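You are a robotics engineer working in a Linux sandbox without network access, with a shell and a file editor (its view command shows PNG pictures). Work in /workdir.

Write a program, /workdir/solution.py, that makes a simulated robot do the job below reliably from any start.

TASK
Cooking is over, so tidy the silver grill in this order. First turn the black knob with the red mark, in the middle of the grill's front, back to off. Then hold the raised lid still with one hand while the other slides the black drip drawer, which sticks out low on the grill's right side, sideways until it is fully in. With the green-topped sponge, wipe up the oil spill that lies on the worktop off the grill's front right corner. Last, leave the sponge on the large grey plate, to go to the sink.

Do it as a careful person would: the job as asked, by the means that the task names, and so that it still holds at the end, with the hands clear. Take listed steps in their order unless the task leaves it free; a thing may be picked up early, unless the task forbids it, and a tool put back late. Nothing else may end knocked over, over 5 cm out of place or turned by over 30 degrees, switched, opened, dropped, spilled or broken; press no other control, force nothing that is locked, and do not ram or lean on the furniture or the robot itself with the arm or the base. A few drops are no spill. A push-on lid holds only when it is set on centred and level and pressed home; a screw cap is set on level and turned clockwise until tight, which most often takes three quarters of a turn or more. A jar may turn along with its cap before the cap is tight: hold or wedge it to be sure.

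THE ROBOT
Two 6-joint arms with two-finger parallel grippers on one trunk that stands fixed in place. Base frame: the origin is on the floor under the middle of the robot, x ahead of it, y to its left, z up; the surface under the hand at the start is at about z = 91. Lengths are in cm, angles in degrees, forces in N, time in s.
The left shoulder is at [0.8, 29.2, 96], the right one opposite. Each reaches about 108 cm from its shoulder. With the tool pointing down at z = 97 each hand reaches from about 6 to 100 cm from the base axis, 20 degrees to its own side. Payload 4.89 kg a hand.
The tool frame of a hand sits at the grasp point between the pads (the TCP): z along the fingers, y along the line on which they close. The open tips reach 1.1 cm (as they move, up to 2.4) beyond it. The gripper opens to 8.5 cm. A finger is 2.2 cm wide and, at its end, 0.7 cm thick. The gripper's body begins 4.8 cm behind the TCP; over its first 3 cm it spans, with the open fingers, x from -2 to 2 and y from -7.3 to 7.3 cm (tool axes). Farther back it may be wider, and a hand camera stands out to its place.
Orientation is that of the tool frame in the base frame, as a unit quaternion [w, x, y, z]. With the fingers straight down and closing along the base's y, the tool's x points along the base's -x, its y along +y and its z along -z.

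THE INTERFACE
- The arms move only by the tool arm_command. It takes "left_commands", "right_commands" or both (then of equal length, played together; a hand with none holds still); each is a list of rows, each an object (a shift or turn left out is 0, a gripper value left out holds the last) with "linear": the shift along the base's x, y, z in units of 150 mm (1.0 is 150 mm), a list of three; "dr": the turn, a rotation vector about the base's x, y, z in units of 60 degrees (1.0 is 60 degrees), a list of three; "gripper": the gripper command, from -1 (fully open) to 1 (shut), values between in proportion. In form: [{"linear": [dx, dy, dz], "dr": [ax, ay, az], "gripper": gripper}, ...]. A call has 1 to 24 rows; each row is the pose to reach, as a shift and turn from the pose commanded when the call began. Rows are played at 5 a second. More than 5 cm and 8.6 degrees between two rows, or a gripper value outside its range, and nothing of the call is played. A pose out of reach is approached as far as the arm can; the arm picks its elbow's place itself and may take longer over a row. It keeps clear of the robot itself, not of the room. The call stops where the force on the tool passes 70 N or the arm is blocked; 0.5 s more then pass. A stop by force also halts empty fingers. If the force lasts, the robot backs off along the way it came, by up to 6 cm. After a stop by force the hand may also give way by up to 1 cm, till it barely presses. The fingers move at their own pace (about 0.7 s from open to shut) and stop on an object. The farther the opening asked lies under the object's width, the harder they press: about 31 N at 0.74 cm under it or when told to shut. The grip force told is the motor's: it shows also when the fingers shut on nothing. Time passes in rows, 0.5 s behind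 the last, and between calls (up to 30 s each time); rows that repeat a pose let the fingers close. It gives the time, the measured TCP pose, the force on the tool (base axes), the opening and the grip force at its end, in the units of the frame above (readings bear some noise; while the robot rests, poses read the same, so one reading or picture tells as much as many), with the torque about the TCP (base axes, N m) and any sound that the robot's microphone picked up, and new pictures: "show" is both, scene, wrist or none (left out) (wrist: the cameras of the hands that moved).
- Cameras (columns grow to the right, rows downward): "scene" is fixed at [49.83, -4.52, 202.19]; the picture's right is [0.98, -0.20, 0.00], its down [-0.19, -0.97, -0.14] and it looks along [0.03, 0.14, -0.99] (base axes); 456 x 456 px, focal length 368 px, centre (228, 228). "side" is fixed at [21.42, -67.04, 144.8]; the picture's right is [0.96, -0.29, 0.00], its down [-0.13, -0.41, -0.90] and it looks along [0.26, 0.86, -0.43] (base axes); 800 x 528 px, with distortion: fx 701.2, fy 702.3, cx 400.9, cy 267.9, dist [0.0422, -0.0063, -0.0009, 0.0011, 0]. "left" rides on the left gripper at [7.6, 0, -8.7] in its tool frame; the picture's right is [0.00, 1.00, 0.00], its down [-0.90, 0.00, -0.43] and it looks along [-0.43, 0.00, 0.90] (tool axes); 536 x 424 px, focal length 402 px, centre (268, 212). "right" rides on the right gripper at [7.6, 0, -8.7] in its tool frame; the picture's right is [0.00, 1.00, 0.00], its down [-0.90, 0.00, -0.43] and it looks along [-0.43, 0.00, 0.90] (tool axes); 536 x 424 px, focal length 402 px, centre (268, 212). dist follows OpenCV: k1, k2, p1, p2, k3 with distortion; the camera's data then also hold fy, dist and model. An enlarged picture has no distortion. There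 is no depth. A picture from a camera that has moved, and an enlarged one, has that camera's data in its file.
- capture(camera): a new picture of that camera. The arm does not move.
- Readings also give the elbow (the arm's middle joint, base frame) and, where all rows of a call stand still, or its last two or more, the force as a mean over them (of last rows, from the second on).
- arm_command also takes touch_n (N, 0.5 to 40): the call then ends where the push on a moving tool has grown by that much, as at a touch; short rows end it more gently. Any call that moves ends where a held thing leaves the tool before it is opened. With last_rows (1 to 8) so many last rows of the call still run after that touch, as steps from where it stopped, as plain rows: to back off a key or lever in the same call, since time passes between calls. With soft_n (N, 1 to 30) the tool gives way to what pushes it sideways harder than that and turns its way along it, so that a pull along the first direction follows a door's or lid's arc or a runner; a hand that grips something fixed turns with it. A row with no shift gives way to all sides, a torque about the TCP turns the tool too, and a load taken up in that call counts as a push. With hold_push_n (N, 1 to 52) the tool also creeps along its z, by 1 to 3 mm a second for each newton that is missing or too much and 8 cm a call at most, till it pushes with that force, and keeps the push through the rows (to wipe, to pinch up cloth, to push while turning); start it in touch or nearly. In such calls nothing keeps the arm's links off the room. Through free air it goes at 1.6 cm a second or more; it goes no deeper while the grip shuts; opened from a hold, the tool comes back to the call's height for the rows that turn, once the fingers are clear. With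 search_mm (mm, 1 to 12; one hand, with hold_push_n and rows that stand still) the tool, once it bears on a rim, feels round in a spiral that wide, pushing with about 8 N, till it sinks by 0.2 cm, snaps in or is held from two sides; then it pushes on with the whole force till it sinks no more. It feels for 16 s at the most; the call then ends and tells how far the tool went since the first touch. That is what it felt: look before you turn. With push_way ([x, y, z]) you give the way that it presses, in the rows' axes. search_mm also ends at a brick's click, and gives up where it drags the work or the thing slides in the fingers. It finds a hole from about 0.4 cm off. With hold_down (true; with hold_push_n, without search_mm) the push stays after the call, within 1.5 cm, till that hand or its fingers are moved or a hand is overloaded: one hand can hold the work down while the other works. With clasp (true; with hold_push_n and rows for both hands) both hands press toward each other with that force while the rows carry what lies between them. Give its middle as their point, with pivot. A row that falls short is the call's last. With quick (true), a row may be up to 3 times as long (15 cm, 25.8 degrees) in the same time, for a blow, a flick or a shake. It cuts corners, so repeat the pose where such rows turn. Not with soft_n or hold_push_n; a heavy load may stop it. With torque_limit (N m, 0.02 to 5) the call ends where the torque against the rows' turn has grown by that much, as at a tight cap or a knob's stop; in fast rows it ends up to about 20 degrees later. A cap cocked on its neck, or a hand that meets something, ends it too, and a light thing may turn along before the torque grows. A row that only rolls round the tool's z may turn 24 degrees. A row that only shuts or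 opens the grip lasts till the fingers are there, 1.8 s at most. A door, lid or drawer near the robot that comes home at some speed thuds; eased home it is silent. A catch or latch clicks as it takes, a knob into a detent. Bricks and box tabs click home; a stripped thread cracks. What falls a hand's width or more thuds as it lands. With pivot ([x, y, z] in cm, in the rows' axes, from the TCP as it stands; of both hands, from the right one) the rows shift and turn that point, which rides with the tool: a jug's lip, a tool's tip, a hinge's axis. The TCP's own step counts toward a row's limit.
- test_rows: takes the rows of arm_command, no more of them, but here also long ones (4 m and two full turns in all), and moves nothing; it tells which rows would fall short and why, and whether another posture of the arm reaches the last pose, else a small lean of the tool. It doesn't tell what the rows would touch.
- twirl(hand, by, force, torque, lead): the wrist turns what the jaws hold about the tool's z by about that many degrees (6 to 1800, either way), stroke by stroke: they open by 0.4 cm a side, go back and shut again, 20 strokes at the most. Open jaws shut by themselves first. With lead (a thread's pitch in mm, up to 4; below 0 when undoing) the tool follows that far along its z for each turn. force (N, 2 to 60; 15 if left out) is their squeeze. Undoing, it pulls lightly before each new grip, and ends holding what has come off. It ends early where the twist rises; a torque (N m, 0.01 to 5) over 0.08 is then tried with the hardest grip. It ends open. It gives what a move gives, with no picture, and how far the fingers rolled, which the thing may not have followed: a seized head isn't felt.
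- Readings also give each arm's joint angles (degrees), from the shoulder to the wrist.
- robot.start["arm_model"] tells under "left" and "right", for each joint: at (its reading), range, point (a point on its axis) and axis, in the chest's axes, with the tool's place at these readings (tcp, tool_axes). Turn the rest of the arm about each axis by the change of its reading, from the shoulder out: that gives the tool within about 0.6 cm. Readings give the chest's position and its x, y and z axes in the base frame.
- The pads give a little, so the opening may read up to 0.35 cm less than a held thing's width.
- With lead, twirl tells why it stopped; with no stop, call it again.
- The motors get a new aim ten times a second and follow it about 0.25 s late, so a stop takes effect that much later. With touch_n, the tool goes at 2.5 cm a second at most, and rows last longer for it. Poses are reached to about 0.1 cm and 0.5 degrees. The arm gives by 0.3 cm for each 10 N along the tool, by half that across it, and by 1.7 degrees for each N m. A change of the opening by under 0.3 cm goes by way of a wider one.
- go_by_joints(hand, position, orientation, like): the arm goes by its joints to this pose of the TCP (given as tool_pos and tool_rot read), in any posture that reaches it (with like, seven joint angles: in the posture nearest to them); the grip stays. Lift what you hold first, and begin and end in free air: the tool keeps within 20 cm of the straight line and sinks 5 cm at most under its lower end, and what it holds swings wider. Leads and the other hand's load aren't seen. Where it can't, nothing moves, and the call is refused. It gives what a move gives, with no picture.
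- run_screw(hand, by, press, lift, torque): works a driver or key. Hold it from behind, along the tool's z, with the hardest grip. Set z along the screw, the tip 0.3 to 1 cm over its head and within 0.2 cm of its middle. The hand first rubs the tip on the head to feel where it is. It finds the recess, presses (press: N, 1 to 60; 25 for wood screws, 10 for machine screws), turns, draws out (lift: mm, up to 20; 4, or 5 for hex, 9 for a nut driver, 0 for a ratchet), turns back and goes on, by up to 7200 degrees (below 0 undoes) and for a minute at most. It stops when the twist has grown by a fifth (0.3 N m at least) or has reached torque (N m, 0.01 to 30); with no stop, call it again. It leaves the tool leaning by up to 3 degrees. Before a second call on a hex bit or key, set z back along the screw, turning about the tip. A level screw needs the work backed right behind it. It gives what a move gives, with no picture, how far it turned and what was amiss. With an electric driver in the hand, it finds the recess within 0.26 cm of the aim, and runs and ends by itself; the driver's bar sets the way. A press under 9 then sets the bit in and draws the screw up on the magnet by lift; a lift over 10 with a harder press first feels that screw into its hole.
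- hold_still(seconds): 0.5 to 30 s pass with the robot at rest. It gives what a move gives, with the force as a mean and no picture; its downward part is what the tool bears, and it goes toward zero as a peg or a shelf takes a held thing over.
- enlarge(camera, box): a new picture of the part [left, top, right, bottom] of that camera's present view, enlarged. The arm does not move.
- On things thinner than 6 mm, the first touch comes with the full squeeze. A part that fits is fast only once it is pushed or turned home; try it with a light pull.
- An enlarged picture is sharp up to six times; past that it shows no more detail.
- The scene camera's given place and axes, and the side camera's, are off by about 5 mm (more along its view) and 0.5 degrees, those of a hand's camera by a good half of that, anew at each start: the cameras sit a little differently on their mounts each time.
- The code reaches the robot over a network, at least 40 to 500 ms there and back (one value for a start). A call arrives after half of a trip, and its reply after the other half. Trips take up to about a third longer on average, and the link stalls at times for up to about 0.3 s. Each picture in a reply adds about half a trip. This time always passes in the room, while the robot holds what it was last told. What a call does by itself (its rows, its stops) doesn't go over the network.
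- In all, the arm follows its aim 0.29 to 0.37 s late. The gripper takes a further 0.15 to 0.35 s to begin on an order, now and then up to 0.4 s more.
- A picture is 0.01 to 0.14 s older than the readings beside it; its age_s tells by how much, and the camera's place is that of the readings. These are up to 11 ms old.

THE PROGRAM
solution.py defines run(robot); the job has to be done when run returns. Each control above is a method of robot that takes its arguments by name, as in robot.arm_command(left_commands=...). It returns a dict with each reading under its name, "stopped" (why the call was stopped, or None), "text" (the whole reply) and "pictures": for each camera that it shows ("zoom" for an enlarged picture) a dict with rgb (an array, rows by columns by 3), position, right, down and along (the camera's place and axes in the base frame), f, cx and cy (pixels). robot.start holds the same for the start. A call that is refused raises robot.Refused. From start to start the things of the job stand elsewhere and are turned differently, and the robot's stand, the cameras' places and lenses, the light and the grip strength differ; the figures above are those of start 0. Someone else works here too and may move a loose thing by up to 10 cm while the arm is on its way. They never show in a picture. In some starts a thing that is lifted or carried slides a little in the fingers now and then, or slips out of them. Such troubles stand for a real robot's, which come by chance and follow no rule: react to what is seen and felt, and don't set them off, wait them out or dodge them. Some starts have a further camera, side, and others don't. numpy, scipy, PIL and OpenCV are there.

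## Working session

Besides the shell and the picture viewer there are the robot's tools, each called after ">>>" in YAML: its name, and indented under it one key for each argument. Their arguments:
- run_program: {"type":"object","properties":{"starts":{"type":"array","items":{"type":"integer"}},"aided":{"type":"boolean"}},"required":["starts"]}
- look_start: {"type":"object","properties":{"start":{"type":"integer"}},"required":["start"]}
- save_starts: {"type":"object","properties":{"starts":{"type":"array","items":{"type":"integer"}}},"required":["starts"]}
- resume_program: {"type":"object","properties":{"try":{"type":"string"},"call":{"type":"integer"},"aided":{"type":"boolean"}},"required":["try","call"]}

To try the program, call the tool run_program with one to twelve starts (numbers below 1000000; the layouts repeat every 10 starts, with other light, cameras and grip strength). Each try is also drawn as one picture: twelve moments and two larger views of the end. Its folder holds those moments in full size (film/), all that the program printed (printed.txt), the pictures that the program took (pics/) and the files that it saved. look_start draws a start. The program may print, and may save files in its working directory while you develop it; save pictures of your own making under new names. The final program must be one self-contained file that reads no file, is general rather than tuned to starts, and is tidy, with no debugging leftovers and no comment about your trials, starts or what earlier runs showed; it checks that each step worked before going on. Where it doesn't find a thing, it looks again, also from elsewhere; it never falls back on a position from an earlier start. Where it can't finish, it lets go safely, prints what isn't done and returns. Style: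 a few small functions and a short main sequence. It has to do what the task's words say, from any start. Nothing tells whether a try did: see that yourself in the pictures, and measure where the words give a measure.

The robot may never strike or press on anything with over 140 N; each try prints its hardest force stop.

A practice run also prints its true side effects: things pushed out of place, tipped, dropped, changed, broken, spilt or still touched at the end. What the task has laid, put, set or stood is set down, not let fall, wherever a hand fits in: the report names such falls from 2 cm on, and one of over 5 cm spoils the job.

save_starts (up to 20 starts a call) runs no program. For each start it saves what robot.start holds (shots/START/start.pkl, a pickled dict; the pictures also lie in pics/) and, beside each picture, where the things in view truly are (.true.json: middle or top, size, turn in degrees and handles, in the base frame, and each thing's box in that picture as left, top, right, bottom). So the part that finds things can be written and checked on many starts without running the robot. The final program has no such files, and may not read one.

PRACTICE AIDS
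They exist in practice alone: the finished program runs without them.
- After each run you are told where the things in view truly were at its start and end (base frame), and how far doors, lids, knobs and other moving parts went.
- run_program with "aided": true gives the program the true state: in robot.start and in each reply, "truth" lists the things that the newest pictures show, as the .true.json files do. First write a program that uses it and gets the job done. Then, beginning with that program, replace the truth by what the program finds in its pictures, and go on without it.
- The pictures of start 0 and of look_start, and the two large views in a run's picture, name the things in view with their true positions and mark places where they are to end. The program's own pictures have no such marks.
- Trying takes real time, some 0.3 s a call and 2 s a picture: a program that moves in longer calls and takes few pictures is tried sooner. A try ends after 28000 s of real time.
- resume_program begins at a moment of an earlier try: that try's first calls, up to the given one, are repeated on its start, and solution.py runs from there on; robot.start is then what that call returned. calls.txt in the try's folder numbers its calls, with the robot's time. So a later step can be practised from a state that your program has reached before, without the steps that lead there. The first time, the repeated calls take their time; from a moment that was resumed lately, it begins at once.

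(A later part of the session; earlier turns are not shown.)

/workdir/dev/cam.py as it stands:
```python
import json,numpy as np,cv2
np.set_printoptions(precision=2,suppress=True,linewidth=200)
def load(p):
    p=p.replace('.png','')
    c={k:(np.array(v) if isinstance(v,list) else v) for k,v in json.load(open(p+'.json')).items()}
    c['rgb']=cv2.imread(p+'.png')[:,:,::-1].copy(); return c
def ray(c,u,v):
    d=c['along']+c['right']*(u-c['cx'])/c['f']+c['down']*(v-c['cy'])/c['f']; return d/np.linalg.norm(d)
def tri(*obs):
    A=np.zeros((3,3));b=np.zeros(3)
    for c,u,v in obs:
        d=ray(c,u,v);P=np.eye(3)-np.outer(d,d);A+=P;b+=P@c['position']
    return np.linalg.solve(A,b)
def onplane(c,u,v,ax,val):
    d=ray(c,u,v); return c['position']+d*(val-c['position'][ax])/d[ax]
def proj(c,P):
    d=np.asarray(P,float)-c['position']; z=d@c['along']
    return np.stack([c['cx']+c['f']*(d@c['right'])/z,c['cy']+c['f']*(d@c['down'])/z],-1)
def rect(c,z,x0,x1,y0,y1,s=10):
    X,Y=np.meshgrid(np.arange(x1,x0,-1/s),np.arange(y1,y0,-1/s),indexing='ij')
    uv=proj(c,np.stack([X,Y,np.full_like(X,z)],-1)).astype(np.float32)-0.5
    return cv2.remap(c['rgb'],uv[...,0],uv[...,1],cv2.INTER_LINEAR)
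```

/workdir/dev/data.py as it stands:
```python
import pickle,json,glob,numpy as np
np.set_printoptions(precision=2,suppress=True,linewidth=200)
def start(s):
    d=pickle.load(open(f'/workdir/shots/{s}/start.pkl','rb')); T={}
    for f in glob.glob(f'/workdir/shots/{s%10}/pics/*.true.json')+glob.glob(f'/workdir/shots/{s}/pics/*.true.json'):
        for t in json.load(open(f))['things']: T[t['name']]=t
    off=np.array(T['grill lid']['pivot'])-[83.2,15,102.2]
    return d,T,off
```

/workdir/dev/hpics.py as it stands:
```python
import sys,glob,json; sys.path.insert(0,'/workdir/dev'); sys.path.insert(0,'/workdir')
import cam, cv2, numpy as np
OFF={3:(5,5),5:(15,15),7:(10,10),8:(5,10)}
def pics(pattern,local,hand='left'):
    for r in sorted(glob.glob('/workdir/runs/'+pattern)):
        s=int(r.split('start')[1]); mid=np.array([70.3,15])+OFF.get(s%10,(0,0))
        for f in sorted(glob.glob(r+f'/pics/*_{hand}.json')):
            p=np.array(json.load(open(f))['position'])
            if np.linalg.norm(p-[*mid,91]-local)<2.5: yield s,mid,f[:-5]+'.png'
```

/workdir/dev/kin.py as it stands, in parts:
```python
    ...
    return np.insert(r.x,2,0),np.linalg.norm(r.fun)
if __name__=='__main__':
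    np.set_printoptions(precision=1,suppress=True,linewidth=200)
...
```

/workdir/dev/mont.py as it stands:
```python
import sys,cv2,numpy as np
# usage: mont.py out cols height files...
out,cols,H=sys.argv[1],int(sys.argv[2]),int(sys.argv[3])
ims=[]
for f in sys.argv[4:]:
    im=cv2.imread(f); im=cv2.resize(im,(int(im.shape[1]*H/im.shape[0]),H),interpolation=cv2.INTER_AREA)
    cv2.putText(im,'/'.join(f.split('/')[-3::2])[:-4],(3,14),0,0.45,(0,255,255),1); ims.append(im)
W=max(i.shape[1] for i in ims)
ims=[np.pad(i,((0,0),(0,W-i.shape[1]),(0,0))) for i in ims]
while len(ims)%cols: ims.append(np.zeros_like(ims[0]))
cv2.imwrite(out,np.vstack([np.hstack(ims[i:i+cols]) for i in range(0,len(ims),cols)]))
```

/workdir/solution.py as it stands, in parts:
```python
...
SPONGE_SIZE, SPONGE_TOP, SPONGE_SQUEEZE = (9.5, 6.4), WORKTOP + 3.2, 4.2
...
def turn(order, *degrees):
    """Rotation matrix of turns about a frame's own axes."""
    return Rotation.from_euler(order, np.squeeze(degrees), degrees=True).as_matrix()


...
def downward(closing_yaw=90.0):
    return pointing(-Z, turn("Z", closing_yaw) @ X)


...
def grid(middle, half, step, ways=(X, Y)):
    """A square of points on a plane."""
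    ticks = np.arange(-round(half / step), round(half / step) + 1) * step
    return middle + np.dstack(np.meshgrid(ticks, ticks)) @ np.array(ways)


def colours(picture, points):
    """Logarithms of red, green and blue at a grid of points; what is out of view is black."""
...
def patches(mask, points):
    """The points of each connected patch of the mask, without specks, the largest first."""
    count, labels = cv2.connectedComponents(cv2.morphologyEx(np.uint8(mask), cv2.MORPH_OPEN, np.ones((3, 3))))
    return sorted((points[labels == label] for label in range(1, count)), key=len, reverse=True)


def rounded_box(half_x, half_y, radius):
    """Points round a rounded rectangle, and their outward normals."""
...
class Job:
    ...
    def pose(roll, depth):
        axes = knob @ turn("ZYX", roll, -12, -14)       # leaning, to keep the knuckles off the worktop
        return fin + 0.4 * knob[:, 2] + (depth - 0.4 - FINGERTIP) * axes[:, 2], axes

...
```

>>> run_program:
  starts: [0,1,2,3,4,5,6,7,8,9]
  aided: true

```text
start 0: the program ran to its end; ended at 249 s after 122 calls; force stops 0; side effects: none; picture: runs/015_start0/film.png
truly, at the start (base frame, cm): function dial middle [57.2, 15.1, 95.7], turned to 80.5 degrees (shut 0.0, open 80.0); grill lid middle [90.1, 15.0, 120.4], turned to 90.0 degrees (shut 0.0, open 90.0); drip drawer middle [72.0, -5.2, 92.9], slid to 9.0 (shut 0.0, open 9.5); sponge middle [43.0, 6.4, 92.6]; dinner plate middle [37.0, 31.0, 92.2], turned -90.0 degrees; heat dial middle [57.2, 8.0, 95.6], turned to 216.0 degrees (shut 0.0, open 216.0)
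truly, at the end (base frame, cm): function dial middle [57.2, 15.1, 95.7], turned to 80.5 degrees (shut 0.0, open 80.0); grill lid middle [90.1, 15.0, 120.4], turned to 90.0 degrees (shut 0.0, open 90.0); drip drawer middle [72.0, 3.8, 92.9], slid to 0.0 (shut 0.0, open 9.5); sponge middle [35.6, 31.4, 93.2]; dinner plate middle [38.5, 30.5, 92.2], turned -97.0 degrees
truly, parts that move: function dial turns from 0 (shut) to 80 (open) degrees: 80.5 at the start, 80.5 to 80.5 on the way, 80.5 at the end; grill lid turns from 0 (shut) to 90 (open) degrees: 90 at the start, 90 to 90 on the way, 90 at the end; drip drawer slides from 0 (shut) to 95 (open) mm: 90 at the start, -0 to 90 on the way, 0 at the end; heat dial turns from 0 (shut) to 216 (open) degrees: 216 at the start, 216 to 216 on the way, 216 at the end; upper grill plate turns from 0 (shut) to 21 (open) degrees: 3.7 at the start, 1.9 to 3.7 on the way, 1.9 at the end; kettle lid turns from 0 (shut) to 82 (open) degrees: -0 at the start, -0 to -0 on the way, -0 at the end; left wall cupboard door turns from 0 (shut) to 108 (open) degrees: 0 at the start, 0 to 0 on the way, 0 at the end; kettle switch turns from 0 (shut) to 14 (open) degrees: 0 at the start, 0 to 0 on the way, 0 at the end
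0 ('rim', (12, 0))
FAULT dropped at [ 40.2  19.4 104. ]
Trouble: the sponge slipped out of the fingers
The grill is tidy.

start 1: the program ran to its end; ended at 231 s after 115 calls; force stops 0; side effects: none; picture: runs/015_start1/film.png
truly, at the start (base frame, cm): function dial middle [57.2, 15.1, 95.7], turned to 80.5 degrees (shut 0.0, open 80.0); grill lid middle [90.1, 15.0, 120.4], turned to 90.0 degrees (shut 0.0, open 90.0); drip drawer middle [72.0, -5.2, 92.9], slid to 9.0 (shut 0.0, open 9.5); sponge middle [34.2, 1.5, 92.6]; dinner plate middle [37.0, 31.0, 92.2], turned -90.0 degrees
truly, at the end (base frame, cm): function dial middle [57.2, 15.1, 95.7], turned to 80.5 degrees (shut 0.0, open 80.0); grill lid middle [90.1, 15.0, 120.4], turned to 90.0 degrees (shut 0.0, open 90.0); drip drawer middle [72.0, 3.8, 92.9], slid to 0.0 (shut 0.0, open 9.5); sponge middle [36.9, 32.2, 93.2]; dinner plate middle [37.0, 31.0, 92.2], turned -90.0 degrees
truly, parts that move: function dial turns from 0 (shut) to 80 (open) degrees: 80.5 at the start, 80.5 to 80.5 on the way, 80.5 at the end; grill lid turns from 0 (shut) to 90 (open) degrees: 90 at the start, 90 to 90 on the way, 90 at the end; drip drawer slides from 0 (shut) to 95 (open) mm: 90 at the start, -0 to 90 on the way, 0 at the end; heat dial turns from 0 (shut) to 216 (open) degrees: 216 at the start, 216 to 216 on the way, 216 at the end; upper grill plate turns from 0 (shut) to 21 (open) degrees: 3.7 at the start, 1.9 to 3.7 on the way, 1.9 at the end; kettle lid turns from 0 (shut) to 82 (open) degrees: -0 at the start, -0 to -0 on the way, -0 at the end; left wall cupboard door turns from 0 (shut) to 108 (open) degrees: 0 at the start, 0 to 0 on the way, 0 at the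 end
1 ('rim', (15, 0))
FAULT dropped at [ 41.   16.6 104.1]
Trouble: the sponge slipped out of the fingers
The grill is tidy.

start 2: the program ran to its end; ended at 253 s after 114 calls; force stops 0; side effects: none; picture: runs/015_start2/film.png
truly, at the start (base frame, cm): function dial middle [57.2, 15.1, 95.7], turned to 80.5 degrees (shut 0.0, open 80.0); grill lid middle [90.1, 15.0, 120.4], turned to 90.0 degrees (shut 0.0, open 90.0); drip drawer middle [72.0, -5.2, 92.9], slid to 9.0 (shut 0.0, open 9.5); sponge middle [34.4, 2.2, 92.6]; dinner plate middle [37.0, 31.0, 92.2], turned -90.0 degrees
truly, at the end (base frame, cm): function dial middle [57.2, 15.1, 95.7], turned to 80.5 degrees (shut 0.0, open 80.0); grill lid middle [90.1, 15.0, 120.4], turned to 90.0 degrees (shut 0.0, open 90.0); drip drawer middle [72.0, 3.8, 92.9], slid to 0.0 (shut 0.0, open 9.5); sponge middle [37.1, 30.5, 93.2]; dinner plate middle [37.0, 31.0, 92.2], turned -90.0 degrees
truly, parts that move: function dial turns from 0 (shut) to 80 (open) degrees: 80.5 at the start, 80.5 to 80.5 on the way, 80.5 at the end; grill lid turns from 0 (shut) to 90 (open) degrees: 90 at the start, 90 to 90 on the way, 90 at the end; drip drawer slides from 0 (shut) to 95 (open) mm: 90 at the start, -0 to 90 on the way, 0 at the end; heat dial turns from 0 (shut) to 216 (open) degrees: 216 at the start, 216 to 216 on the way, 216 at the end; upper grill plate turns from 0 (shut) to 21 (open) degrees: 3.7 at the start, 1.9 to 3.7 on the way, 1.9 at the end; wall cupboard light button slides from 0 (shut) to 2 (open) mm: -0 at the start, -0 to -0 on the way, -0 at the end; kettle lid turns from 0 (shut) to 82 (open) degrees: -0 at the start, -0 to -0 on the way, -0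 at the end; left wall cupboard door turns from 0 (shut) to 108 (open) degrees: 0 at the start, 0 to 0 on the way, 0 at the end
2 ('rim', (8, 0))
FAULT dropped at [ 39.2  23.2 104. ]
Trouble: the sponge slipped out of the fingers
The grill is tidy.

start 3: the program ran to its end; ended at 267 s after 148 calls; force stops 0; side effects: sponge tipped; picture: runs/015_start3/film.png
truly, at the start (base frame, cm): function dial middle [62.2, 20.1, 95.7], turned to 80.5 degrees (shut 0.0, open 80.0); grill lid middle [95.1, 20.0, 120.4], turned to 90.0 degrees (shut 0.0, open 90.0); drip drawer middle [77.0, -0.2, 92.9], slid to 9.0 (shut 0.0, open 9.5); sponge middle [45.0, 5.7, 92.6]; dinner plate middle [38.9, 49.6, 92.2], turned -91.0 degrees
truly, at the end (base frame, cm): function dial middle [62.2, 20.1, 95.7], turned to 80.5 degrees (shut 0.0, open 80.0); grill lid middle [95.1, 20.0, 120.4], turned to 90.0 degrees (shut 0.0, open 90.0); drip drawer middle [77.0, 8.8, 92.9], slid to 0.0 (shut 0.0, open 9.5); sponge middle [42.4, 34.9, 94.1]; dinner plate middle [38.9, 49.6, 92.2], turned -91.0 degrees; high heat spatula middle [70.0, 44.5, 92.6], turned 177.0 degrees; heat dial middle [62.2, 13.0, 95.6], turned to 216.0 degrees (shut 0.0, open 216.0); middle cabinet drawer middle [49.2, 53.5, 77.8], slid to 0.0 (shut 0.0, open 47.5); panini grill middle [76.0, 20.0, 97.4], turned -90.0 degrees; bread slice middle [61.2, 63.1, 92.8]
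truly, parts that move: function dial turns from 0 (shut) to 80 (open) degrees: 80.5 at the start, 80.5 to 80.5 on the way, 80.5 at the end; grill lid turns from 0 (shut) to 90 (open) degrees: 90 at the start, 90 to 90 on the way, 90 at the end; drip drawer slides from 0 (shut) to 95 (open) mm: 90 at the start, -0 to 90 on the way, 0 at the end; heat dial turns from 0 (shut) to 216 (open) degrees: 216 at the start, 216 to 216 on the way, 216 at the end; upper grill plate turns from 0 (shut) to 21 (open) degrees: 3.7 at the start, 2 to 3.7 on the way, 2 at the end; left wall cupboard door turns from 0 (shut) to 108 (open) degrees: 0 at the start, 0 to 0 on the way, 0 at the end; kettle lid turns from 0 (shut) to 82 (open) degrees: -0 at the start, -0 to -0 on the way, -0 at the end; kettle switch turns from 0 (shut) to 14 (open) degrees: 0 at the start, 0 to 0 on the way, 0 at the end
3 ('rim', (13.8, -80))
FAULT dropped at [ 42.2  36.3 104.2]
Trouble: the sponge slipped out of the fingers
Trouble: the sponge is not between the fingers
Trouble: the sponge is no longer where it was seen
Trouble: the sponge is not between the fingers
Trouble: the sponge is not between the fingers
Not done: leave the sponge on the plate

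start 4: the program ran to its end; ended at 254 s after 117 calls; force stops 0; side effects: none; picture: runs/015_start4/film.png
truly, at the start (base frame, cm): function dial middle [57.2, 15.1, 95.7], turned to 80.5 degrees (shut 0.0, open 80.0); grill lid middle [90.1, 15.0, 120.4], turned to 90.0 degrees (shut 0.0, open 90.0); drip drawer middle [72.0, -5.2, 92.9], slid to 9.0 (shut 0.0, open 9.5); sponge middle [39.4, 2.4, 92.6]; dinner plate middle [33.5, 29.7, 92.2], turned -92.0 degrees
truly, at the end (base frame, cm): function dial middle [57.2, 15.1, 95.7], turned to 80.5 degrees (shut 0.0, open 80.0); grill lid middle [90.1, 15.0, 120.4], turned to 90.0 degrees (shut 0.0, open 90.0); drip drawer middle [72.0, 3.8, 92.9], slid to 0.0 (shut 0.0, open 9.5); sponge middle [33.6, 29.8, 93.2]; dinner plate middle [33.5, 29.7, 92.2], turned -92.0 degrees
truly, parts that move: function dial turns from 0 (shut) to 80 (open) degrees: 80.5 at the start, 80.5 to 80.5 on the way, 80.5 at the end; grill lid turns from 0 (shut) to 90 (open) degrees: 90 at the start, 90 to 90 on the way, 90 at the end; drip drawer slides from 0 (shut) to 95 (open) mm: 90 at the start, -0 to 90 on the way, 0 at the end; heat dial turns from 0 (shut) to 216 (open) degrees: 216 at the start, 216 to 216 on the way, 216 at the end; upper grill plate turns from 0 (shut) to 21 (open) degrees: 3.7 at the start, 1.9 to 3.7 on the way, 1.9 at the end; kettle lid turns from 0 (shut) to 82 (open) degrees: -0 at the start, -0 to -0 on the way, -0 at the end; left wall cupboard door turns from 0 (shut) to 108 (open) degrees: 0 at the start, 0 to 0 on the way, 0 at the end; kettle switch turns from 0 (shut) to 14 (open) degrees: 0 at the start, 0 to 0 on the way, 0 at the end
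4 ('wipe', 1.0)
FAULT dropped at [ 65.6 -16.3 103.9]
Trouble: the sponge slipped out of the fingers
The grill is tidy.

start 5: the program ran to its end; ended at 238 s after 117 calls; force stops 0; side effects: none; picture: runs/015_start5/film.png
truly, at the start (base frame, cm): function dial middle [72.2, 30.1, 95.7], turned to 80.5 degrees (shut 0.0, open 80.0); grill lid middle [105.1, 30.0, 120.4], turned to 90.0 degrees (shut 0.0, open 90.0); drip drawer middle [87.0, 9.8, 92.9], slid to 9.0 (shut 0.0, open 9.5); sponge middle [53.5, 18.9, 92.6]; dinner plate middle [47.3, 48.1, 92.2], turned -171.0 degrees
truly, at the end (base frame, cm): function dial middle [72.2, 30.1, 95.7], turned to 80.5 degrees (shut 0.0, open 80.0); grill lid middle [105.1, 30.0, 120.4], turned to 90.0 degrees (shut 0.0, open 90.0); drip drawer middle [87.0, 18.8, 92.9], slid to 0.0 (shut 0.0, open 9.5); sponge middle [47.4, 48.7, 93.2]; dinner plate middle [47.3, 48.1, 92.2], turned -171.0 degrees
truly, parts that move: function dial turns from 0 (shut) to 80 (open) degrees: 80.5 at the start, 80.5 to 80.5 on the way, 80.5 at the end; grill lid turns from 0 (shut) to 90 (open) degrees: 90 at the start, 90 to 90 on the way, 90 at the end; drip drawer slides from 0 (shut) to 95 (open) mm: 90 at the start, -0 to 90 on the way, 0 at the end; heat dial turns from 0 (shut) to 216 (open) degrees: 216 at the start, 216 to 216 on the way, 216 at the end; upper grill plate turns from 0 (shut) to 21 (open) degrees: 3.7 at the start, 1.8 to 3.7 on the way, 1.8 at the end; kettle lid turns from 0 (shut) to 82 (open) degrees: -0 at the start, -0 to -0 on the way, -0 at the end; left wall cupboard door turns from 0 (shut) to 108 (open) degrees: 0 at the start, 0 to 0 on the way, 0 at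 the end; kettle switch turns from 0 (shut) to 14 (open) degrees: 0 at the start, 0 to 0 on the way, 0 at the end
5 ('wipe', 0.4)
FAULT dropped at [ 71.   -0.8 103.7]
Trouble: the sponge slipped out of the fingers
The grill is tidy.

start 6: the program ran to its end; ended at 217 s after 107 calls; force stops 0; side effects: none; picture: runs/015_start6/film.png
truly, at the start (base frame, cm): function dial middle [57.2, 15.2, 95.7], turned to 80.5 degrees (shut 0.0, open 80.0); grill lid middle [90.1, 15.0, 120.4], turned to 90.0 degrees (shut 0.0, open 90.0); drip drawer middle [72.0, -5.2, 92.9], slid to 9.0 (shut 0.0, open 9.5); sponge middle [36.7, 1.8, 92.6]; dinner plate middle [32.2, 33.6, 92.2], turned -98.0 degrees
truly, at the end (base frame, cm): function dial middle [57.2, 15.2, 95.7], turned to 80.5 degrees (shut 0.0, open 80.0); grill lid middle [90.1, 15.0, 120.4], turned to 90.0 degrees (shut 0.0, open 90.0); drip drawer middle [72.0, 3.8, 92.9], slid to 0.0 (shut 0.0, open 9.5); sponge middle [31.8, 34.1, 93.2]; dinner plate middle [32.2, 33.6, 92.2], turned -98.0 degrees
truly, parts that move: function dial turns from 0 (shut) to 80 (open) degrees: 80.5 at the start, 80.5 to 80.5 on the way, 80.5 at the end; grill lid turns from 0 (shut) to 90 (open) degrees: 90 at the start, 90 to 90 on the way, 90 at the end; drip drawer slides from 0 (shut) to 95 (open) mm: 90 at the start, -0 to 90 on the way, 0 at the end; heat dial turns from 0 (shut) to 216 (open) degrees: 216 at the start, 216 to 216 on the way, 216 at the end; upper grill plate turns from 0 (shut) to 21 (open) degrees: 3.7 at the start, 2 to 3.7 on the way, 2 at the end; kettle lid turns from 0 (shut) to 82 (open) degrees: -0 at the start, -0 to -0 on the way, -0 at the end; left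 wall cupboard door turns from 0 (shut) to 108 (open) degrees: 0 at the start, 0 to 0 on the way, 0 at the end; kettle switch turns from 0 (shut) to 14 (open) degrees: 0 at the start, 0 to 0 on the way, 0 at the end
6 ('off', (1, 3, 0))
FAULT offset (1, 3, 0)
Trouble: the sponge slipped out of the fingers
The grill is tidy.

start 7: the program ran to its end; ended at 241 s after 109 calls; force stops 0; side effects: none; picture: runs/015_start7/film.png
truly, at the start (base frame, cm): function dial middle [67.2, 25.1, 95.7], turned to 80.5 degrees (shut 0.0, open 80.0); grill lid middle [100.1, 25.0, 120.4], turned to 90.0 degrees (shut 0.0, open 90.0); drip drawer middle [82.0, 4.8, 92.9], slid to 9.0 (shut 0.0, open 9.5); sponge middle [47.1, 12.6, 92.6]; dinner plate middle [47.0, 41.0, 92.2], turned -90.0 degrees
truly, at the end (base frame, cm): function dial middle [67.2, 25.1, 95.7], turned to 80.5 degrees (shut 0.0, open 80.0); grill lid middle [100.1, 25.0, 120.4], turned to 90.0 degrees (shut 0.0, open 90.0); drip drawer middle [82.0, 13.8, 92.9], slid to 0.0 (shut 0.0, open 9.5); sponge middle [47.3, 41.1, 93.2]; dinner plate middle [47.0, 41.0, 92.2], turned -90.0 degrees
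truly, parts that move: function dial turns from 0 (shut) to 80 (open) degrees: 80.5 at the start, 80.5 to 80.5 on the way, 80.5 at the end; grill lid turns from 0 (shut) to 90 (open) degrees: 90 at the start, 90 to 90 on the way, 90 at the end; drip drawer slides from 0 (shut) to 95 (open) mm: 90 at the start, -0 to 90 on the way, 0 at the end; heat dial turns from 0 (shut) to 216 (open) degrees: 216 at the start, 216 to 216 on the way, 216 at the end; upper grill plate turns from 0 (shut) to 21 (open) degrees: 3.7 at the start, 1.9 to 3.7 on the way, 1.9 at the end; kettle lid turns from 0 (shut) to 82 (open) degrees: -0 at the start, -0 to -0 on the way, -0 at the end; left wall cupboard door turns from 0 (shut) to 108 (open) degrees: 0 at the start, 0 to 0 on the way, 0 at the end; top right drawer unit drawer slides from 0 (shut) to 475 (open) mm: 0 at the start, 0 to 0 on the way, 0 at the end
7 ('off', (4, 0, 0))
FAULT offset (4, 0, 0)
Trouble: the sponge slipped out of the fingers
The grill is tidy.

start 8: the program ran to its end; ended at 235 s after 106 calls; force stops 0; side effects: none; picture: runs/015_start8/film.png
truly, at the start (base frame, cm): function dial middle [62.2, 25.2, 95.7], turned to 80.5 degrees (shut 0.0, open 80.0); grill lid middle [95.1, 25.0, 120.4], turned to 90.0 degrees (shut 0.0, open 90.0); drip drawer middle [77.0, 4.8, 92.9], slid to 9.0 (shut 0.0, open 9.5); sponge middle [51.6, 18.0, 92.6]; dinner plate middle [37.2, 53.5, 92.2], turned -90.0 degrees
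truly, at the end (base frame, cm): function dial middle [62.2, 25.2, 95.7], turned to 80.5 degrees (shut 0.0, open 80.0); grill lid middle [95.1, 25.0, 120.4], turned to 90.0 degrees (shut 0.0, open 90.0); drip drawer middle [77.0, 13.8, 92.9], slid to 0.0 (shut 0.0, open 9.5); sponge middle [37.2, 52.9, 93.2]; dinner plate middle [37.2, 53.5, 92.2], turned -90.0 degrees
truly, parts that move: function dial turns from 0 (shut) to 80 (open) degrees: 80.5 at the start, 80.5 to 80.5 on the way, 80.5 at the end; grill lid turns from 0 (shut) to 90 (open) degrees: 90 at the start, 90 to 90 on the way, 90 at the end; drip drawer slides from 0 (shut) to 95 (open) mm: 90 at the start, -0 to 90 on the way, 0 at the end; heat dial turns from 0 (shut) to 216 (open) degrees: 216 at the start, 216 to 216 on the way, 216 at the end; upper grill plate turns from 0 (shut) to 21 (open) degrees: 3.7 at the start, 1.9 to 3.7 on the way, 1.9 at the end; kettle lid turns from 0 (shut) to 82 (open) degrees: -0 at the start, -0 to -0 on the way, -0 at the end; left wall cupboard door turns from 0 (shut) to 108 (open) degrees: 0 at the start, 0 to 0 on the way, 0 at the end; top right drawer unit drawer slides from 0 (shut) to 475 (open) mm: 0 at the start, 0 to 0 on the way, 0 at the end
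8 ('off', (9, 0, 0))
FAULT offset (9, 0, 0)
Trouble: the sponge is not between the fingers
The grill is tidy.

start 9: the program ran to its end; ended at 210 s after 91 calls; force stops 0; side effects: none; picture: runs/015_start9/film.png
truly, at the start (base frame, cm): function dial middle [57.2, 15.2, 95.7], turned to 80.5 degrees (shut 0.0, open 80.0); grill lid middle [90.1, 15.0, 120.4], turned to 90.0 degrees (shut 0.0, open 90.0); drip drawer middle [72.0, -5.2, 92.9], slid to 9.0 (shut 0.0, open 9.5); sponge middle [45.2, 8.3, 92.6]; dinner plate middle [37.0, 31.0, 92.2], turned -90.0 degrees
truly, at the end (base frame, cm): function dial middle [57.2, 15.2, 95.7], turned to 80.5 degrees (shut 0.0, open 80.0); grill lid middle [90.1, 15.0, 120.4], turned to 90.0 degrees (shut 0.0, open 90.0); drip drawer middle [72.0, 3.8, 92.9], slid to 0.0 (shut 0.0, open 9.5); sponge middle [36.4, 31.0, 93.2]; dinner plate middle [37.0, 31.0, 92.2], turned -90.0 degrees
truly, parts that move: function dial turns from 0 (shut) to 80 (open) degrees: 80.5 at the start, 80.5 to 80.5 on the way, 80.5 at the end; grill lid turns from 0 (shut) to 90 (open) degrees: 90 at the start, 90 to 90 on the way, 90 at the end; drip drawer slides from 0 (shut) to 95 (open) mm: 90 at the start, -0 to 90 on the way, 0 at the end; heat dial turns from 0 (shut) to 216 (open) degrees: 216 at the start, 216 to 216 on the way, 216 at the end; upper grill plate turns from 0 (shut) to 21 (open) degrees: 3.7 at the start, 1.9 to 3.7 on the way, 1.9 at the end; wall cupboard light button slides from 0 (shut) to 2 (open) mm: -0 at the start, -0 to -0 on the way, -0 at the end; kettle lid turns from 0 (shut) to 82 (open) degrees: -0 at the start, -0 to -0 on the way, -0 at the end; left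 wall cupboard door turns from 0 (shut) to 108 (open) degrees: 0 at the start, 0 to 0 on the way, 0 at the end
9 ('off', (0, 0, -1.1))
FAULT offset (0, 0, -1.1)
The grill is tidy.
```

```bash
cd /workdir && for s in 3 0; do echo == $s; sed -n '/FAULT/,$p' runs/015_start$s/dbg.txt | cut -c1-120 | head -42; ls runs/015_start$s/pics/*.png | tail -28 | xargs -n1 basename | tr '\n' ' '; done; python3 dev/mont.py pics/a.png 4 340 $(ls runs/015_start3/pics/*.png | awk -F/ '$4>"083"' | head -8) $(ls runs/015_start0/pics/*.png | awk -F/ '$4>"083"' | head -8)
```

```text
== 3
FAULT dropped [ 42.19  36.29 104.21]
TROUBLE the sponge slipped out of the fingers
grip left 8.5 8.55 0.0 [0.1 0.  0.5] [42.1  36.27 98.68]
plate 0.69 [38.8  48.92 93.4 ]
sponge 91.62 [42.6  35.31] [ 9.3  10.39] 7.13
sponge 36.49 [42.23 33.77] [10.14  4.31] 8.75
sponge 53.51 [41.28 34.56] [11.59  5.72] 8.75
sponge 53.5 [41.32 34.58] [11.47  5.73] 9.04
grip left 4.2 4.21 0.0 [-0.2  0.1 -0.2] [ 42.05  33.63 101.33]
TROUBLE the sponge is not between the fingers
grip left 8.5 8.53 0.0 [0.2 0.7 1.1] [ 42.05  33.63 101.33]
plate 0.7 [38.8  48.92 93.4 ]
sponge 92.12 [42.63 35.33] [ 9.4  10.36] 8.13
sponge 35.44 [42.24 33.77] [10.14  4.28] 8.75
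sponge 0.67 [46.48 32.68] [0.7 1.1] 90.0
sponge 0.21 [37.48 33.58] [0.5 0.3] 90.0
sponge 0.14 [61.98 23.78] [0.3 0.3] 90.0
TROUBLE the sponge is no longer where it was seen
grip left 8.5 8.53 0.1 [-0.2  0.4  0. ] [ 42.41  35.23 114.19]
plate 0.71 [38.8  48.92 93.4 ]
sponge 91.38 [42.61 35.28] [ 9.22 10.49] 6.34
sponge 36.98 [42.22 33.78] [10.14  4.32] 8.82
sponge 53.28 [41.28 34.57] [11.6   5.72] 8.88
sponge 53.41 [41.28 34.56] [11.61  5.71] 8.53
grip left 4.2 4.21 0.1 [-1.   0.8  0. ] [ 42.16  33.59 101.3 ]
TROUBLE the sponge is not between the fingers
grip left 8.5 8.52 0.1 [-0.4 -0.4  0.5] [ 42.16  33.59 101.3 ]
plate 0.7 [38.8  48.92 93.4 ]
sponge 91.81 [42.54 35.29] [ 9.2 10.4] 5.71
sponge 36.49 [42.24 33.77] [10.14  4.3 ] 8.91
sponge 53.1 [41.24 34.57] [11.68  5.74] 8.97
sponge 53.31 [41.34 34.54] [11.5   5.72] 8.9
grip left 4.2 4.23 0.2 [-0.2  0.  -0.2] [ 42.23  33.61 101.34]
TROUBLE the sponge is not between the fingers
grip left 8.5 8.46 0.0 [ 0.3 -0.6  0.4] [ 42.23  33.61 101.34]
008_left.png 012_left.png 016_left.png 049_right.png 052_right.png 054_right.png 058_left.png 060_left.png 100_right.png 109_left.png 116_right.png 118_right.png 122_left.png 124_left.png 126_left.png 136_right.png 138_right.png 141_left.png 147_right.png 149_right.png 152_left.png 155_left.png 157_left.png 166_right.png 168_right.png 171_left.png 174_left.png 176_left.png == 0
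FAULT dropped [ 40.25  19.43 104.05]
TROUBLE the sponge slipped out of the fingers
grip left 8.5 8.48 0.1 [-0.6 -0.3  0.5] [40.31 19.41 98.76]
plate 0.68 [37.03 31.6  93.4 ]
sponge 77.19 [43.81 20.77] [ 5.94 13.33] 4.4
sponge 49.56 [43.29 17.71] [5.8  8.84] 9.46
sponge 50.17 [44.2  17.87] [7.13 7.83] 14.04
sponge 50.9 [44.29 17.7 ] [8.16 7.15] 18.43
grip left 4.2 4.39 9.0 [ 0.3 -0.7 14.9] [44.38 17.7  94.82]
plate 0.7 [38.63 31.2  93.4 ]
plate 0.69 [38.63 30.8  93.4 ]
   t 234.0 left [38.66 31.15 96.88] [0.9 0.5 2.2] ['touch']
grip left 8.5 8.48 0.0 [-0.1  0.1  1.3] [38.6  31.17 96.83]
sponge 61.5 [35.28 32.7 ] [9.84 6.48] 63.43
plate 0.75 [38.63 31.2  93.4 ]
000_left.png 000_right.png 000_scene.png 000_side.png 006_left.png 008_left.png 013_left.png 017_left.png 049_right.png 052_right.png 054_right.png 058_left.png 060_left.png 099_right.png 109_left.png 116_right.png 118_right.png 119_scene.png 122_left.png 124_left.png 134_right.png 140_right.png 148_right.png 150_right.png 
```

View /workdir/pics/a.png

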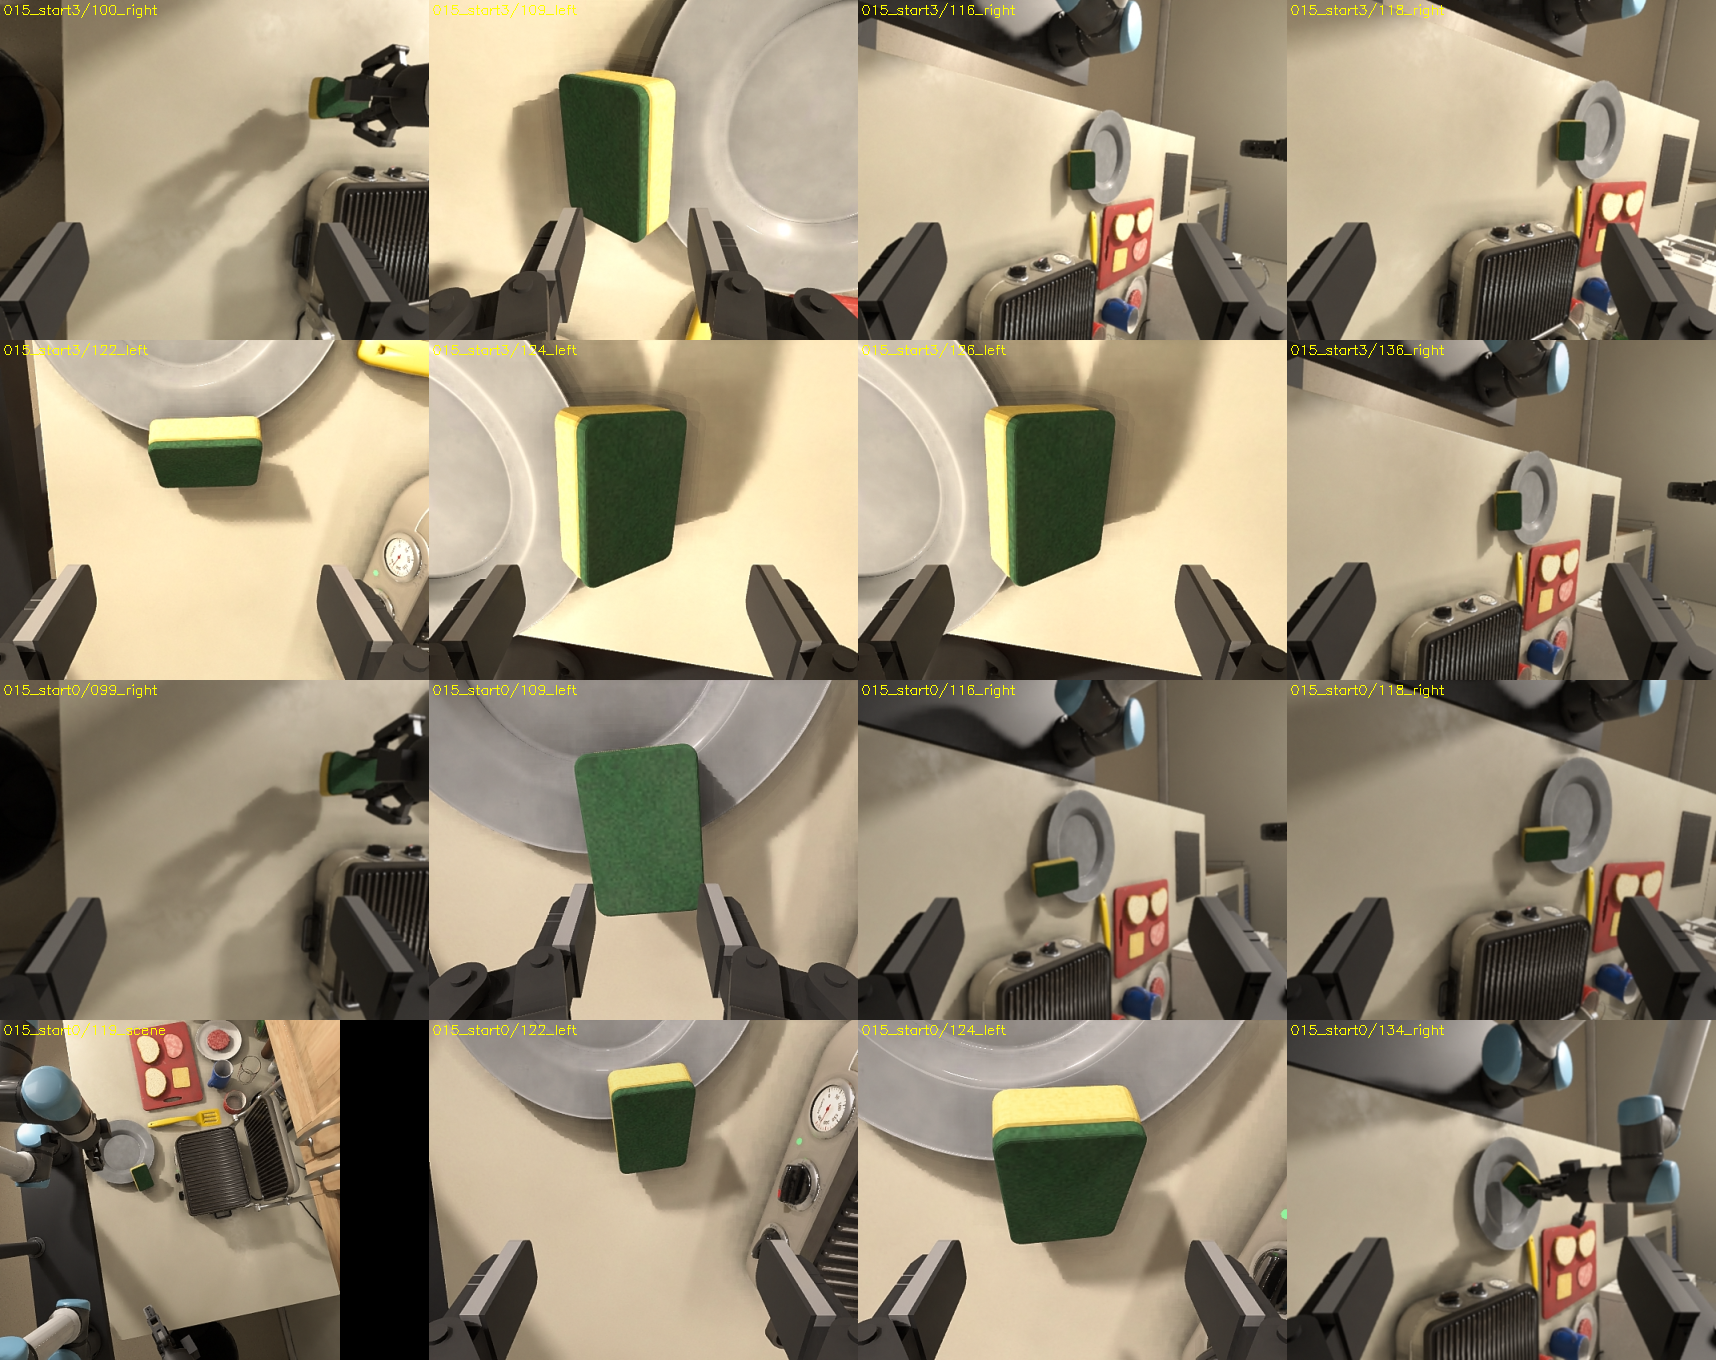

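```bash
cd /workdir && grep -n "101.3" runs/015_start3/trace.txt | head -2 | cut -c1-200; cat > /tmp/fit.py <<'E'
import sys,time; sys.path.insert(0,'/workdir/dev')
from hpics import *
import solution as S
from solution import *
from scipy.optimize import least_squares
def green_patch(picture, near, half, step):
    points = grid([*near[:2], SPONGE_TOP], half, step)
    red, green, blue = colours(picture, points)
    P=patches((green - red > 0.2) & (green - blue > 0.12), points)
    return P[0] if P else None
def fit(eye,patch,PAD=(4.5,3.0,0.8),TH=0.7):
    outline, ways = rounded_box(*PAD)
    pad = np.vstack([np.insert(outline, 2, depth, axis=1) for depth in (0, TH)])
    ways=np.array([np.cos(np.arange(48)*np.pi/24),np.sin(np.arange(48)*np.pi/24)])
    reach=(patch[:, :2] @ ways).max(axis=0)
    middle, size, yaw = cv2.minAreaRect(np.float32(patch[:, :2])); yaw=(yaw + 90 * (size[0] > size[1])) % 180
    def misfit(pose):
        rays = pose[:3] + pad @ (turn('XY',*pose[4:])@downward(pose[3])).T - eye
        shadow = eye + rays * (SPONGE_TOP - eye[2]) / rays[:, 2:]
        return (shadow[:, :2] @ ways).max(axis=0) - reach
    R=[least_squares(misfit,[*middle,SPONGE_TOP,yaw,*l],x_scale=[1,1,1,10,10,10],max_nfev=30) for l in ((0,0),(30,0),(-30,0),(0,30),(0,-30))]
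    R.sort(key=lambda r:r.cost)
    return R[0].x,[round(r.cost,2) for r in R]
if __name__=='__main__':
  for r in sorted(glob.glob('/workdir/runs/015_*')):
    for f in sorted(glob.glob(r+'/pics/*_left.json')):
        c=cam.load(f[:-5])
        if abs(c['along'][2]+0.9)<0.01 and c['position'][2]<126 and not 112.2<c['position'][2]<113:
            near=c['position']+c['along']*(c['position'][2]-94)/0.9
            p=green_patch(c,near,20,0.1)
            if p is None or len(p)<1000: continue
            t=time.time(); x,cs=fit(c['position'],p); print(r[-2:],f[-13:-10],c['position'][2].round(),x,cs,round(time.time()-t,2))
E
python3 /tmp/fit.py | sed 's/np.float64//g'
```

```text
73:192.1 left [ 42.05  33.63 101.32] [0.9 0.  0.9] 8.55 0.2 [-7.8, -17.8, 0.0, 123.9, 105.9, 90.6, -175.2] [('sponge', [42.4, 34.9, 94.1], 97.3), ('dinner', [38.9, 49.6, 92.2], None)]
99:261.5 left [ 42.23  33.61 101.34] [-0.3  0.3  0.2] 8.52 0.1 [-7.6, -17.4, 0.0, 123.6, 105.9, 90.8, -175.4] [('sponge', [42.4, 34.9, 94.1], 97.3), ('dinner', [38.9, 49.6, 92.2], None)]
t0 058 123.0 [43.13  6.8  95.59  5.42  5.22 -0.05] [(0.02), (0.02), (0.02), (0.02), (0.02)] 0.07
t0 060 111.0 [43.11  6.77 94.97  5.36  2.96 -0.47] [(0.02), (0.02), (0.02), (0.02), (0.02)] 0.04
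t0 122 123.0 [43.95 18.1  97.19  8.73 29.82 14.41] [(0.02), (0.02), (0.02), (0.02), (2.02)] 0.04
t0 124 111.0 [ 44.69  18.39  94.25 106.03 -19.99  31.91] [(1.76), (1.76), (1.76), (1.79), (4.65)] 0.05
t1 058 123.0 [33.97  1.75 95.97 49.32  2.35  5.19] [(0.01), (0.01), (0.01), (0.01), (0.01)] 0.05
t1 060 111.0 [33.92  1.82 95.33 49.31  1.51  1.77] [(0.02), (0.02), (0.02), (0.02), (0.02)] 0.04
t1 122 123.0 [41.   15.78 97.39  2.04 26.5   3.33] [(0.02), (0.02), (0.02), (0.02), (1.67)] 0.05
t1 124 111.0 [40.97 15.72 96.77  2.13 25.23  3.75] [(0.02), (0.02), (0.02), (0.02), (4.78)] 0.05
t2 058 123.0 [34.3   2.38 94.96 29.26  4.97  1.71] [(0.01), (0.01), (0.01), (0.01), (0.01)] 0.05
t2 060 111.0 [34.2   2.4  94.59 28.96  3.79  0.9 ] [(0.02), (0.02), (0.02), (0.02), (0.02)] 0.06
t2 123 123.0 [ 39.05  24.63  96.28 178.54  -8.45  -2.72] [(0.02), (0.02), (0.02), (0.02), (0.02)] 0.09
t2 125 112.0 [39.   24.56 96.04 -1.54 -8.95 -2.52] [(0.03), (0.03), (0.03), (0.03), (0.03)] 0.09
t3 058 123.0 [ 45.07   5.38  95.56 120.07  -2.61   4.18] [(0.01), (0.01), (0.01), (0.01), (0.01)] 0.05
t3 060 111.0 [ 44.99   5.31  95.06 120.1   -1.27   2.84] [(0.02), (0.02), (0.02), (0.02), (0.02)] 0.1
t3 122 123.0 [42.33 33.99 95.99 96.83 40.68  5.16] [(0.06), (0.06), (0.06), (0.06), (1.96)] 0.09
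t3 124 111.0 [42.61 34.29 95.95 96.9  38.4   4.12] [(0.04), (0.04), (0.04), (0.04), (4.92)] 0.06
t3 126 112.0 [42.63 34.29 95.97 96.92 38.52  4.06] [(0.03), (0.03), (0.03), (0.03), (4.81)] 0.05
t3 141 123.0 [42.29 34.   96.03 97.48 40.71  5.23] [(0.06), (0.06), (0.06), (0.06), (1.87)] 0.05
t3 152 123.0 [42.33 34.   96.02 97.07 40.44  5.17] [(0.03), (0.03), (0.03), (0.03), (1.76)] 0.04
t3 155 111.0 [42.64 34.29 95.95 96.96 38.6   3.9 ] [(0.03), (0.03), (0.03), (0.03), (5.78)] 0.05
t3 157 111.0 [42.62 34.28 95.91 96.94 37.8   3.89] [(0.04), (0.04), (0.04), (0.04), (4.83)] 0.06
t3 171 123.0 [42.3  34.   96.01 97.14 40.14  5.07] [(0.05), (0.05), (0.05), (0.05), (1.95)] 0.04
t3 174 111.0 [42.62 34.31 95.93 96.93 38.07  3.94] [(0.03), (0.03), (0.03), (0.03), (4.89)] 0.05
t3 176 112.0 [42.65 34.27 95.92 96.67 37.55  4.06] [(0.05), (0.05), (0.05), (0.05), (4.86)] 0.06
t4 058 123.0 [ 39.27   1.82  96.54 153.75  -6.31   3.04] [(0.02), (0.02), (0.02), (0.02), (0.02)] 0.05
t4 060 111.0 [ 39.25   1.79  95.76 153.51  -3.26   1.67] [(0.02), (0.02), (0.02), (0.02), (0.02)] 0.04
t4 089 123.0 [ 65.28 -15.67  96.4    0.46   4.91  -1.33] [(0.02), (0.02), (0.02), (0.02), (0.02)] 0.05
t4 092 111.0 [ 65.45 -15.79  95.64   0.23   2.3   -0.28] [(0.02), (0.02), (0.02), (0.02), (0.02)] 0.1
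t5 059 123.0 [53.26 19.21 95.57 41.66  3.43  2.5 ] [(0.01), (0.01), (0.01), (0.01), (0.01)] 0.04
t5 061 111.0 [53.18 19.28 95.18 41.71  1.89  2.2 ] [(0.02), (0.02), (0.02), (0.02), (0.02)] 0.04
t5 090 123.0 [71.12 -0.53 95.58 -0.2   4.82 -1.14] [(0.03), (0.03), (0.03), (0.03), (0.03)] 0.05
t5 092 111.0 [71.03 -0.47 95.16 -0.06  2.79 -1.11] [(0.02), (0.02), (0.02), (0.02), (0.02)] 0.04
t6 057 123.0 [36.26  1.88 95.77 91.45  0.28  6.33] [(0.03), (0.03), (0.03), (0.03), (0.03)] 0.05
t6 059 111.0 [36.24  1.88 95.17 91.62  0.31  3.57] [(0.02), (0.02), (0.02), (0.02), (0.02)] 0.04
t6 077 123.0 [36.26  4.02 95.78 91.72 -0.01  6.58] [(0.03), (0.03), (0.03), (0.03), (0.03)] 0.05
t6 079 111.0 [36.22  4.03 95.15 91.75 -0.59  2.86] [(0.02), (0.02), (0.02), (0.02), (0.02)] 0.04
t7 058 123.0 [46.41 12.45 95.48 98.59 -1.06  7.62] [(0.02), (0.02), (0.02), (0.02), (0.02)] 0.05
t7 060 111.0 [46.34 12.4  94.99 98.48 -0.34  4.67] [(0.02), (0.02), (0.02), (0.02), (0.02)] 0.04
t7 081 123.0 [55.11 -1.59 95.27 -0.43  5.25 -0.99] [(0.02), (0.02), (0.02), (0.02), (0.02)] 0.05
t7 083 111.0 [55.08 -1.53 94.87 -0.2   3.22 -0.42] [(0.02), (0.02), (0.02), (0.02), (0.02)] 0.04
t8 058 123.0 [ 51.54  17.34  95.72 139.55  -5.38   4.49] [(0.01), (0.01), (0.01), (0.01), (0.01)] 0.04
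t8 060 111.0 [ 51.51  17.43  95.1  139.3   -3.47   2.56] [(0.01), (0.01), (0.01), (0.01), (0.01)] 0.04
t8 076 123.0 [ 51.55  17.32  95.6  139.24  -5.     3.76] [(0.01), (0.01), (0.01), (0.01), (0.01)] 0.04
t8 079 111.0 [ 51.53  17.43  95.08 139.52  -2.85   2.32] [(0.01), (0.01), (0.01), (0.01), (0.01)] 0.04
t9 058 123.0 [45.25  8.88 96.02 -0.34  5.36 -0.71] [(0.02), (0.02), (0.02), (0.02), (0.02)] 0.05
t9 061 111.0 [ 45.28   8.93  95.35 179.17   2.91  -0.07] [(0.03), (0.03), (0.03), (0.03), (0.03)] 0.04
```

```bash
cd /workdir && cat > /tmp/fit2.py <<'E'
import sys; sys.path.insert(0,'/tmp')
from fit import *
D=[]
for r in sorted(glob.glob('/workdir/runs/01[24]_*')):
    for f in sorted(glob.glob(r+'/pics/*_left.json')):
        c=cam.load(f[:-5])
        if abs(c['along'][2]+0.9)<0.01 and c['position'][2]<126:
            near=c['position']+c['along']*(c['position'][2]-94)/0.9
            p=green_patch(c,near,20,0.1); D.append((c['position'],p))
hi=np.array([d[0][2]>118 for d in D])
for PAD,TH in [((4.5,3,.8),.7),((4.6,3.1,.8),.4),((4.6,3.1,.8),.2),((4.6,3.1,.8),.0),((4.7,3.15,.8),.4),((4.7,3.15,.8),.7),((4.65,3.15,.8),.3),((4.65,3.15,1),.3)]:
    R=[fit(*d,PAD,TH) for d in D]; x=np.array([r[0] for r in R]); tilt=np.hypot(x[:,4],x[:,5])
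    print(PAD,TH,'z hi',np.percentile(x[hi,2],[0,50,100]),'lo',np.percentile(x[~hi,2],[0,50,100]),'tilt',np.percentile(tilt,[50,100]),'cost',np.mean([r[1][0] for r in R]).round(3))
from data import start
rows=[]
for s in range(60):
    d,T,off=start(s)
    for k,c in d['pictures'].items():
        if k=='side': continue
        c={a:(np.array(b) if isinstance(b,list) else b) for a,b in c.items()}
        sp=colours(c,grid([*T['sponge']['centre'][:2],94.2],2,.2)); oil=colours(c,grid(np.array([57.6,-18.8,91])+off,1.5,.2))
        rows.append([np.median(sp[1]-sp[0]),np.median(sp[1]-sp[2]),np.median(oil[1]-oil[0]),np.median(oil[1]-oil[2])])
rows=np.array(rows)
a=rows[(rows[:,0]>.1)&(rows[:,1]>.1)]; print(len(a),np.sort(a[:,0])[:12],np.sort(a[:,1])[:12],np.median(a,0))
b=rows[rows[:,3]>.3]; print(len(b),np.sort(b[:,2])[-10:])
E
python3 /tmp/fit2.py
```

```text
(4.5, 3, 0.8) 0.7 z hi [94.97 95.54 96.21] lo [94.69 95.06 95.52] tilt [3.89 6.94] cost 0.02
(4.6, 3.1, 0.8) 0.4 z hi [93.95 94.58 95.24] lo [94.12 94.49 94.96] tilt [1.66 3.65] cost 0.013
(4.6, 3.1, 0.8) 0.2 z hi [93.97 94.55 95.2 ] lo [94.09 94.46 94.94] tilt [1.12 3.17] cost 0.012
(4.6, 3.1, 0.8) 0.0 z hi [93.97 94.51 95.17] lo [94.06 94.43 94.91] tilt [0.77 3.02] cost 0.011
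(4.7, 3.15, 0.8) 0.4 z hi [93.44 94.07 94.73] lo [93.81 94.19 94.67] tilt [2.05 4.33] cost 0.012
(4.7, 3.15, 0.8) 0.7 z hi [93.46 94.11 94.8 ] lo [93.85 94.24 94.71] tilt [3.02 5.82] cost 0.015
(4.65, 3.15, 0.8) 0.3 z hi [93.51 94.12 94.77] lo [93.83 94.22 94.7 ] tilt [0.88 3.25] cost 0.011
(4.65, 3.15, 1) 0.3 z hi [93.86 94.47 95.16] lo [94.06 94.44 94.91] tilt [1.17 3.32] cost 0.031
180 [0.29 0.32 0.33 0.33 0.34 0.34 0.34 0.34 0.34 0.34 0.34 0.34] [0.31 0.34 0.34 0.34 0.34 0.34 0.34 0.34 0.34 0.34 0.35 0.35] [ 0.38  0.4  -0.08  0.47]
171 [-0.03 -0.03 -0.03 -0.02 -0.02 -0.02  0.    0.    0.    0.01]
```

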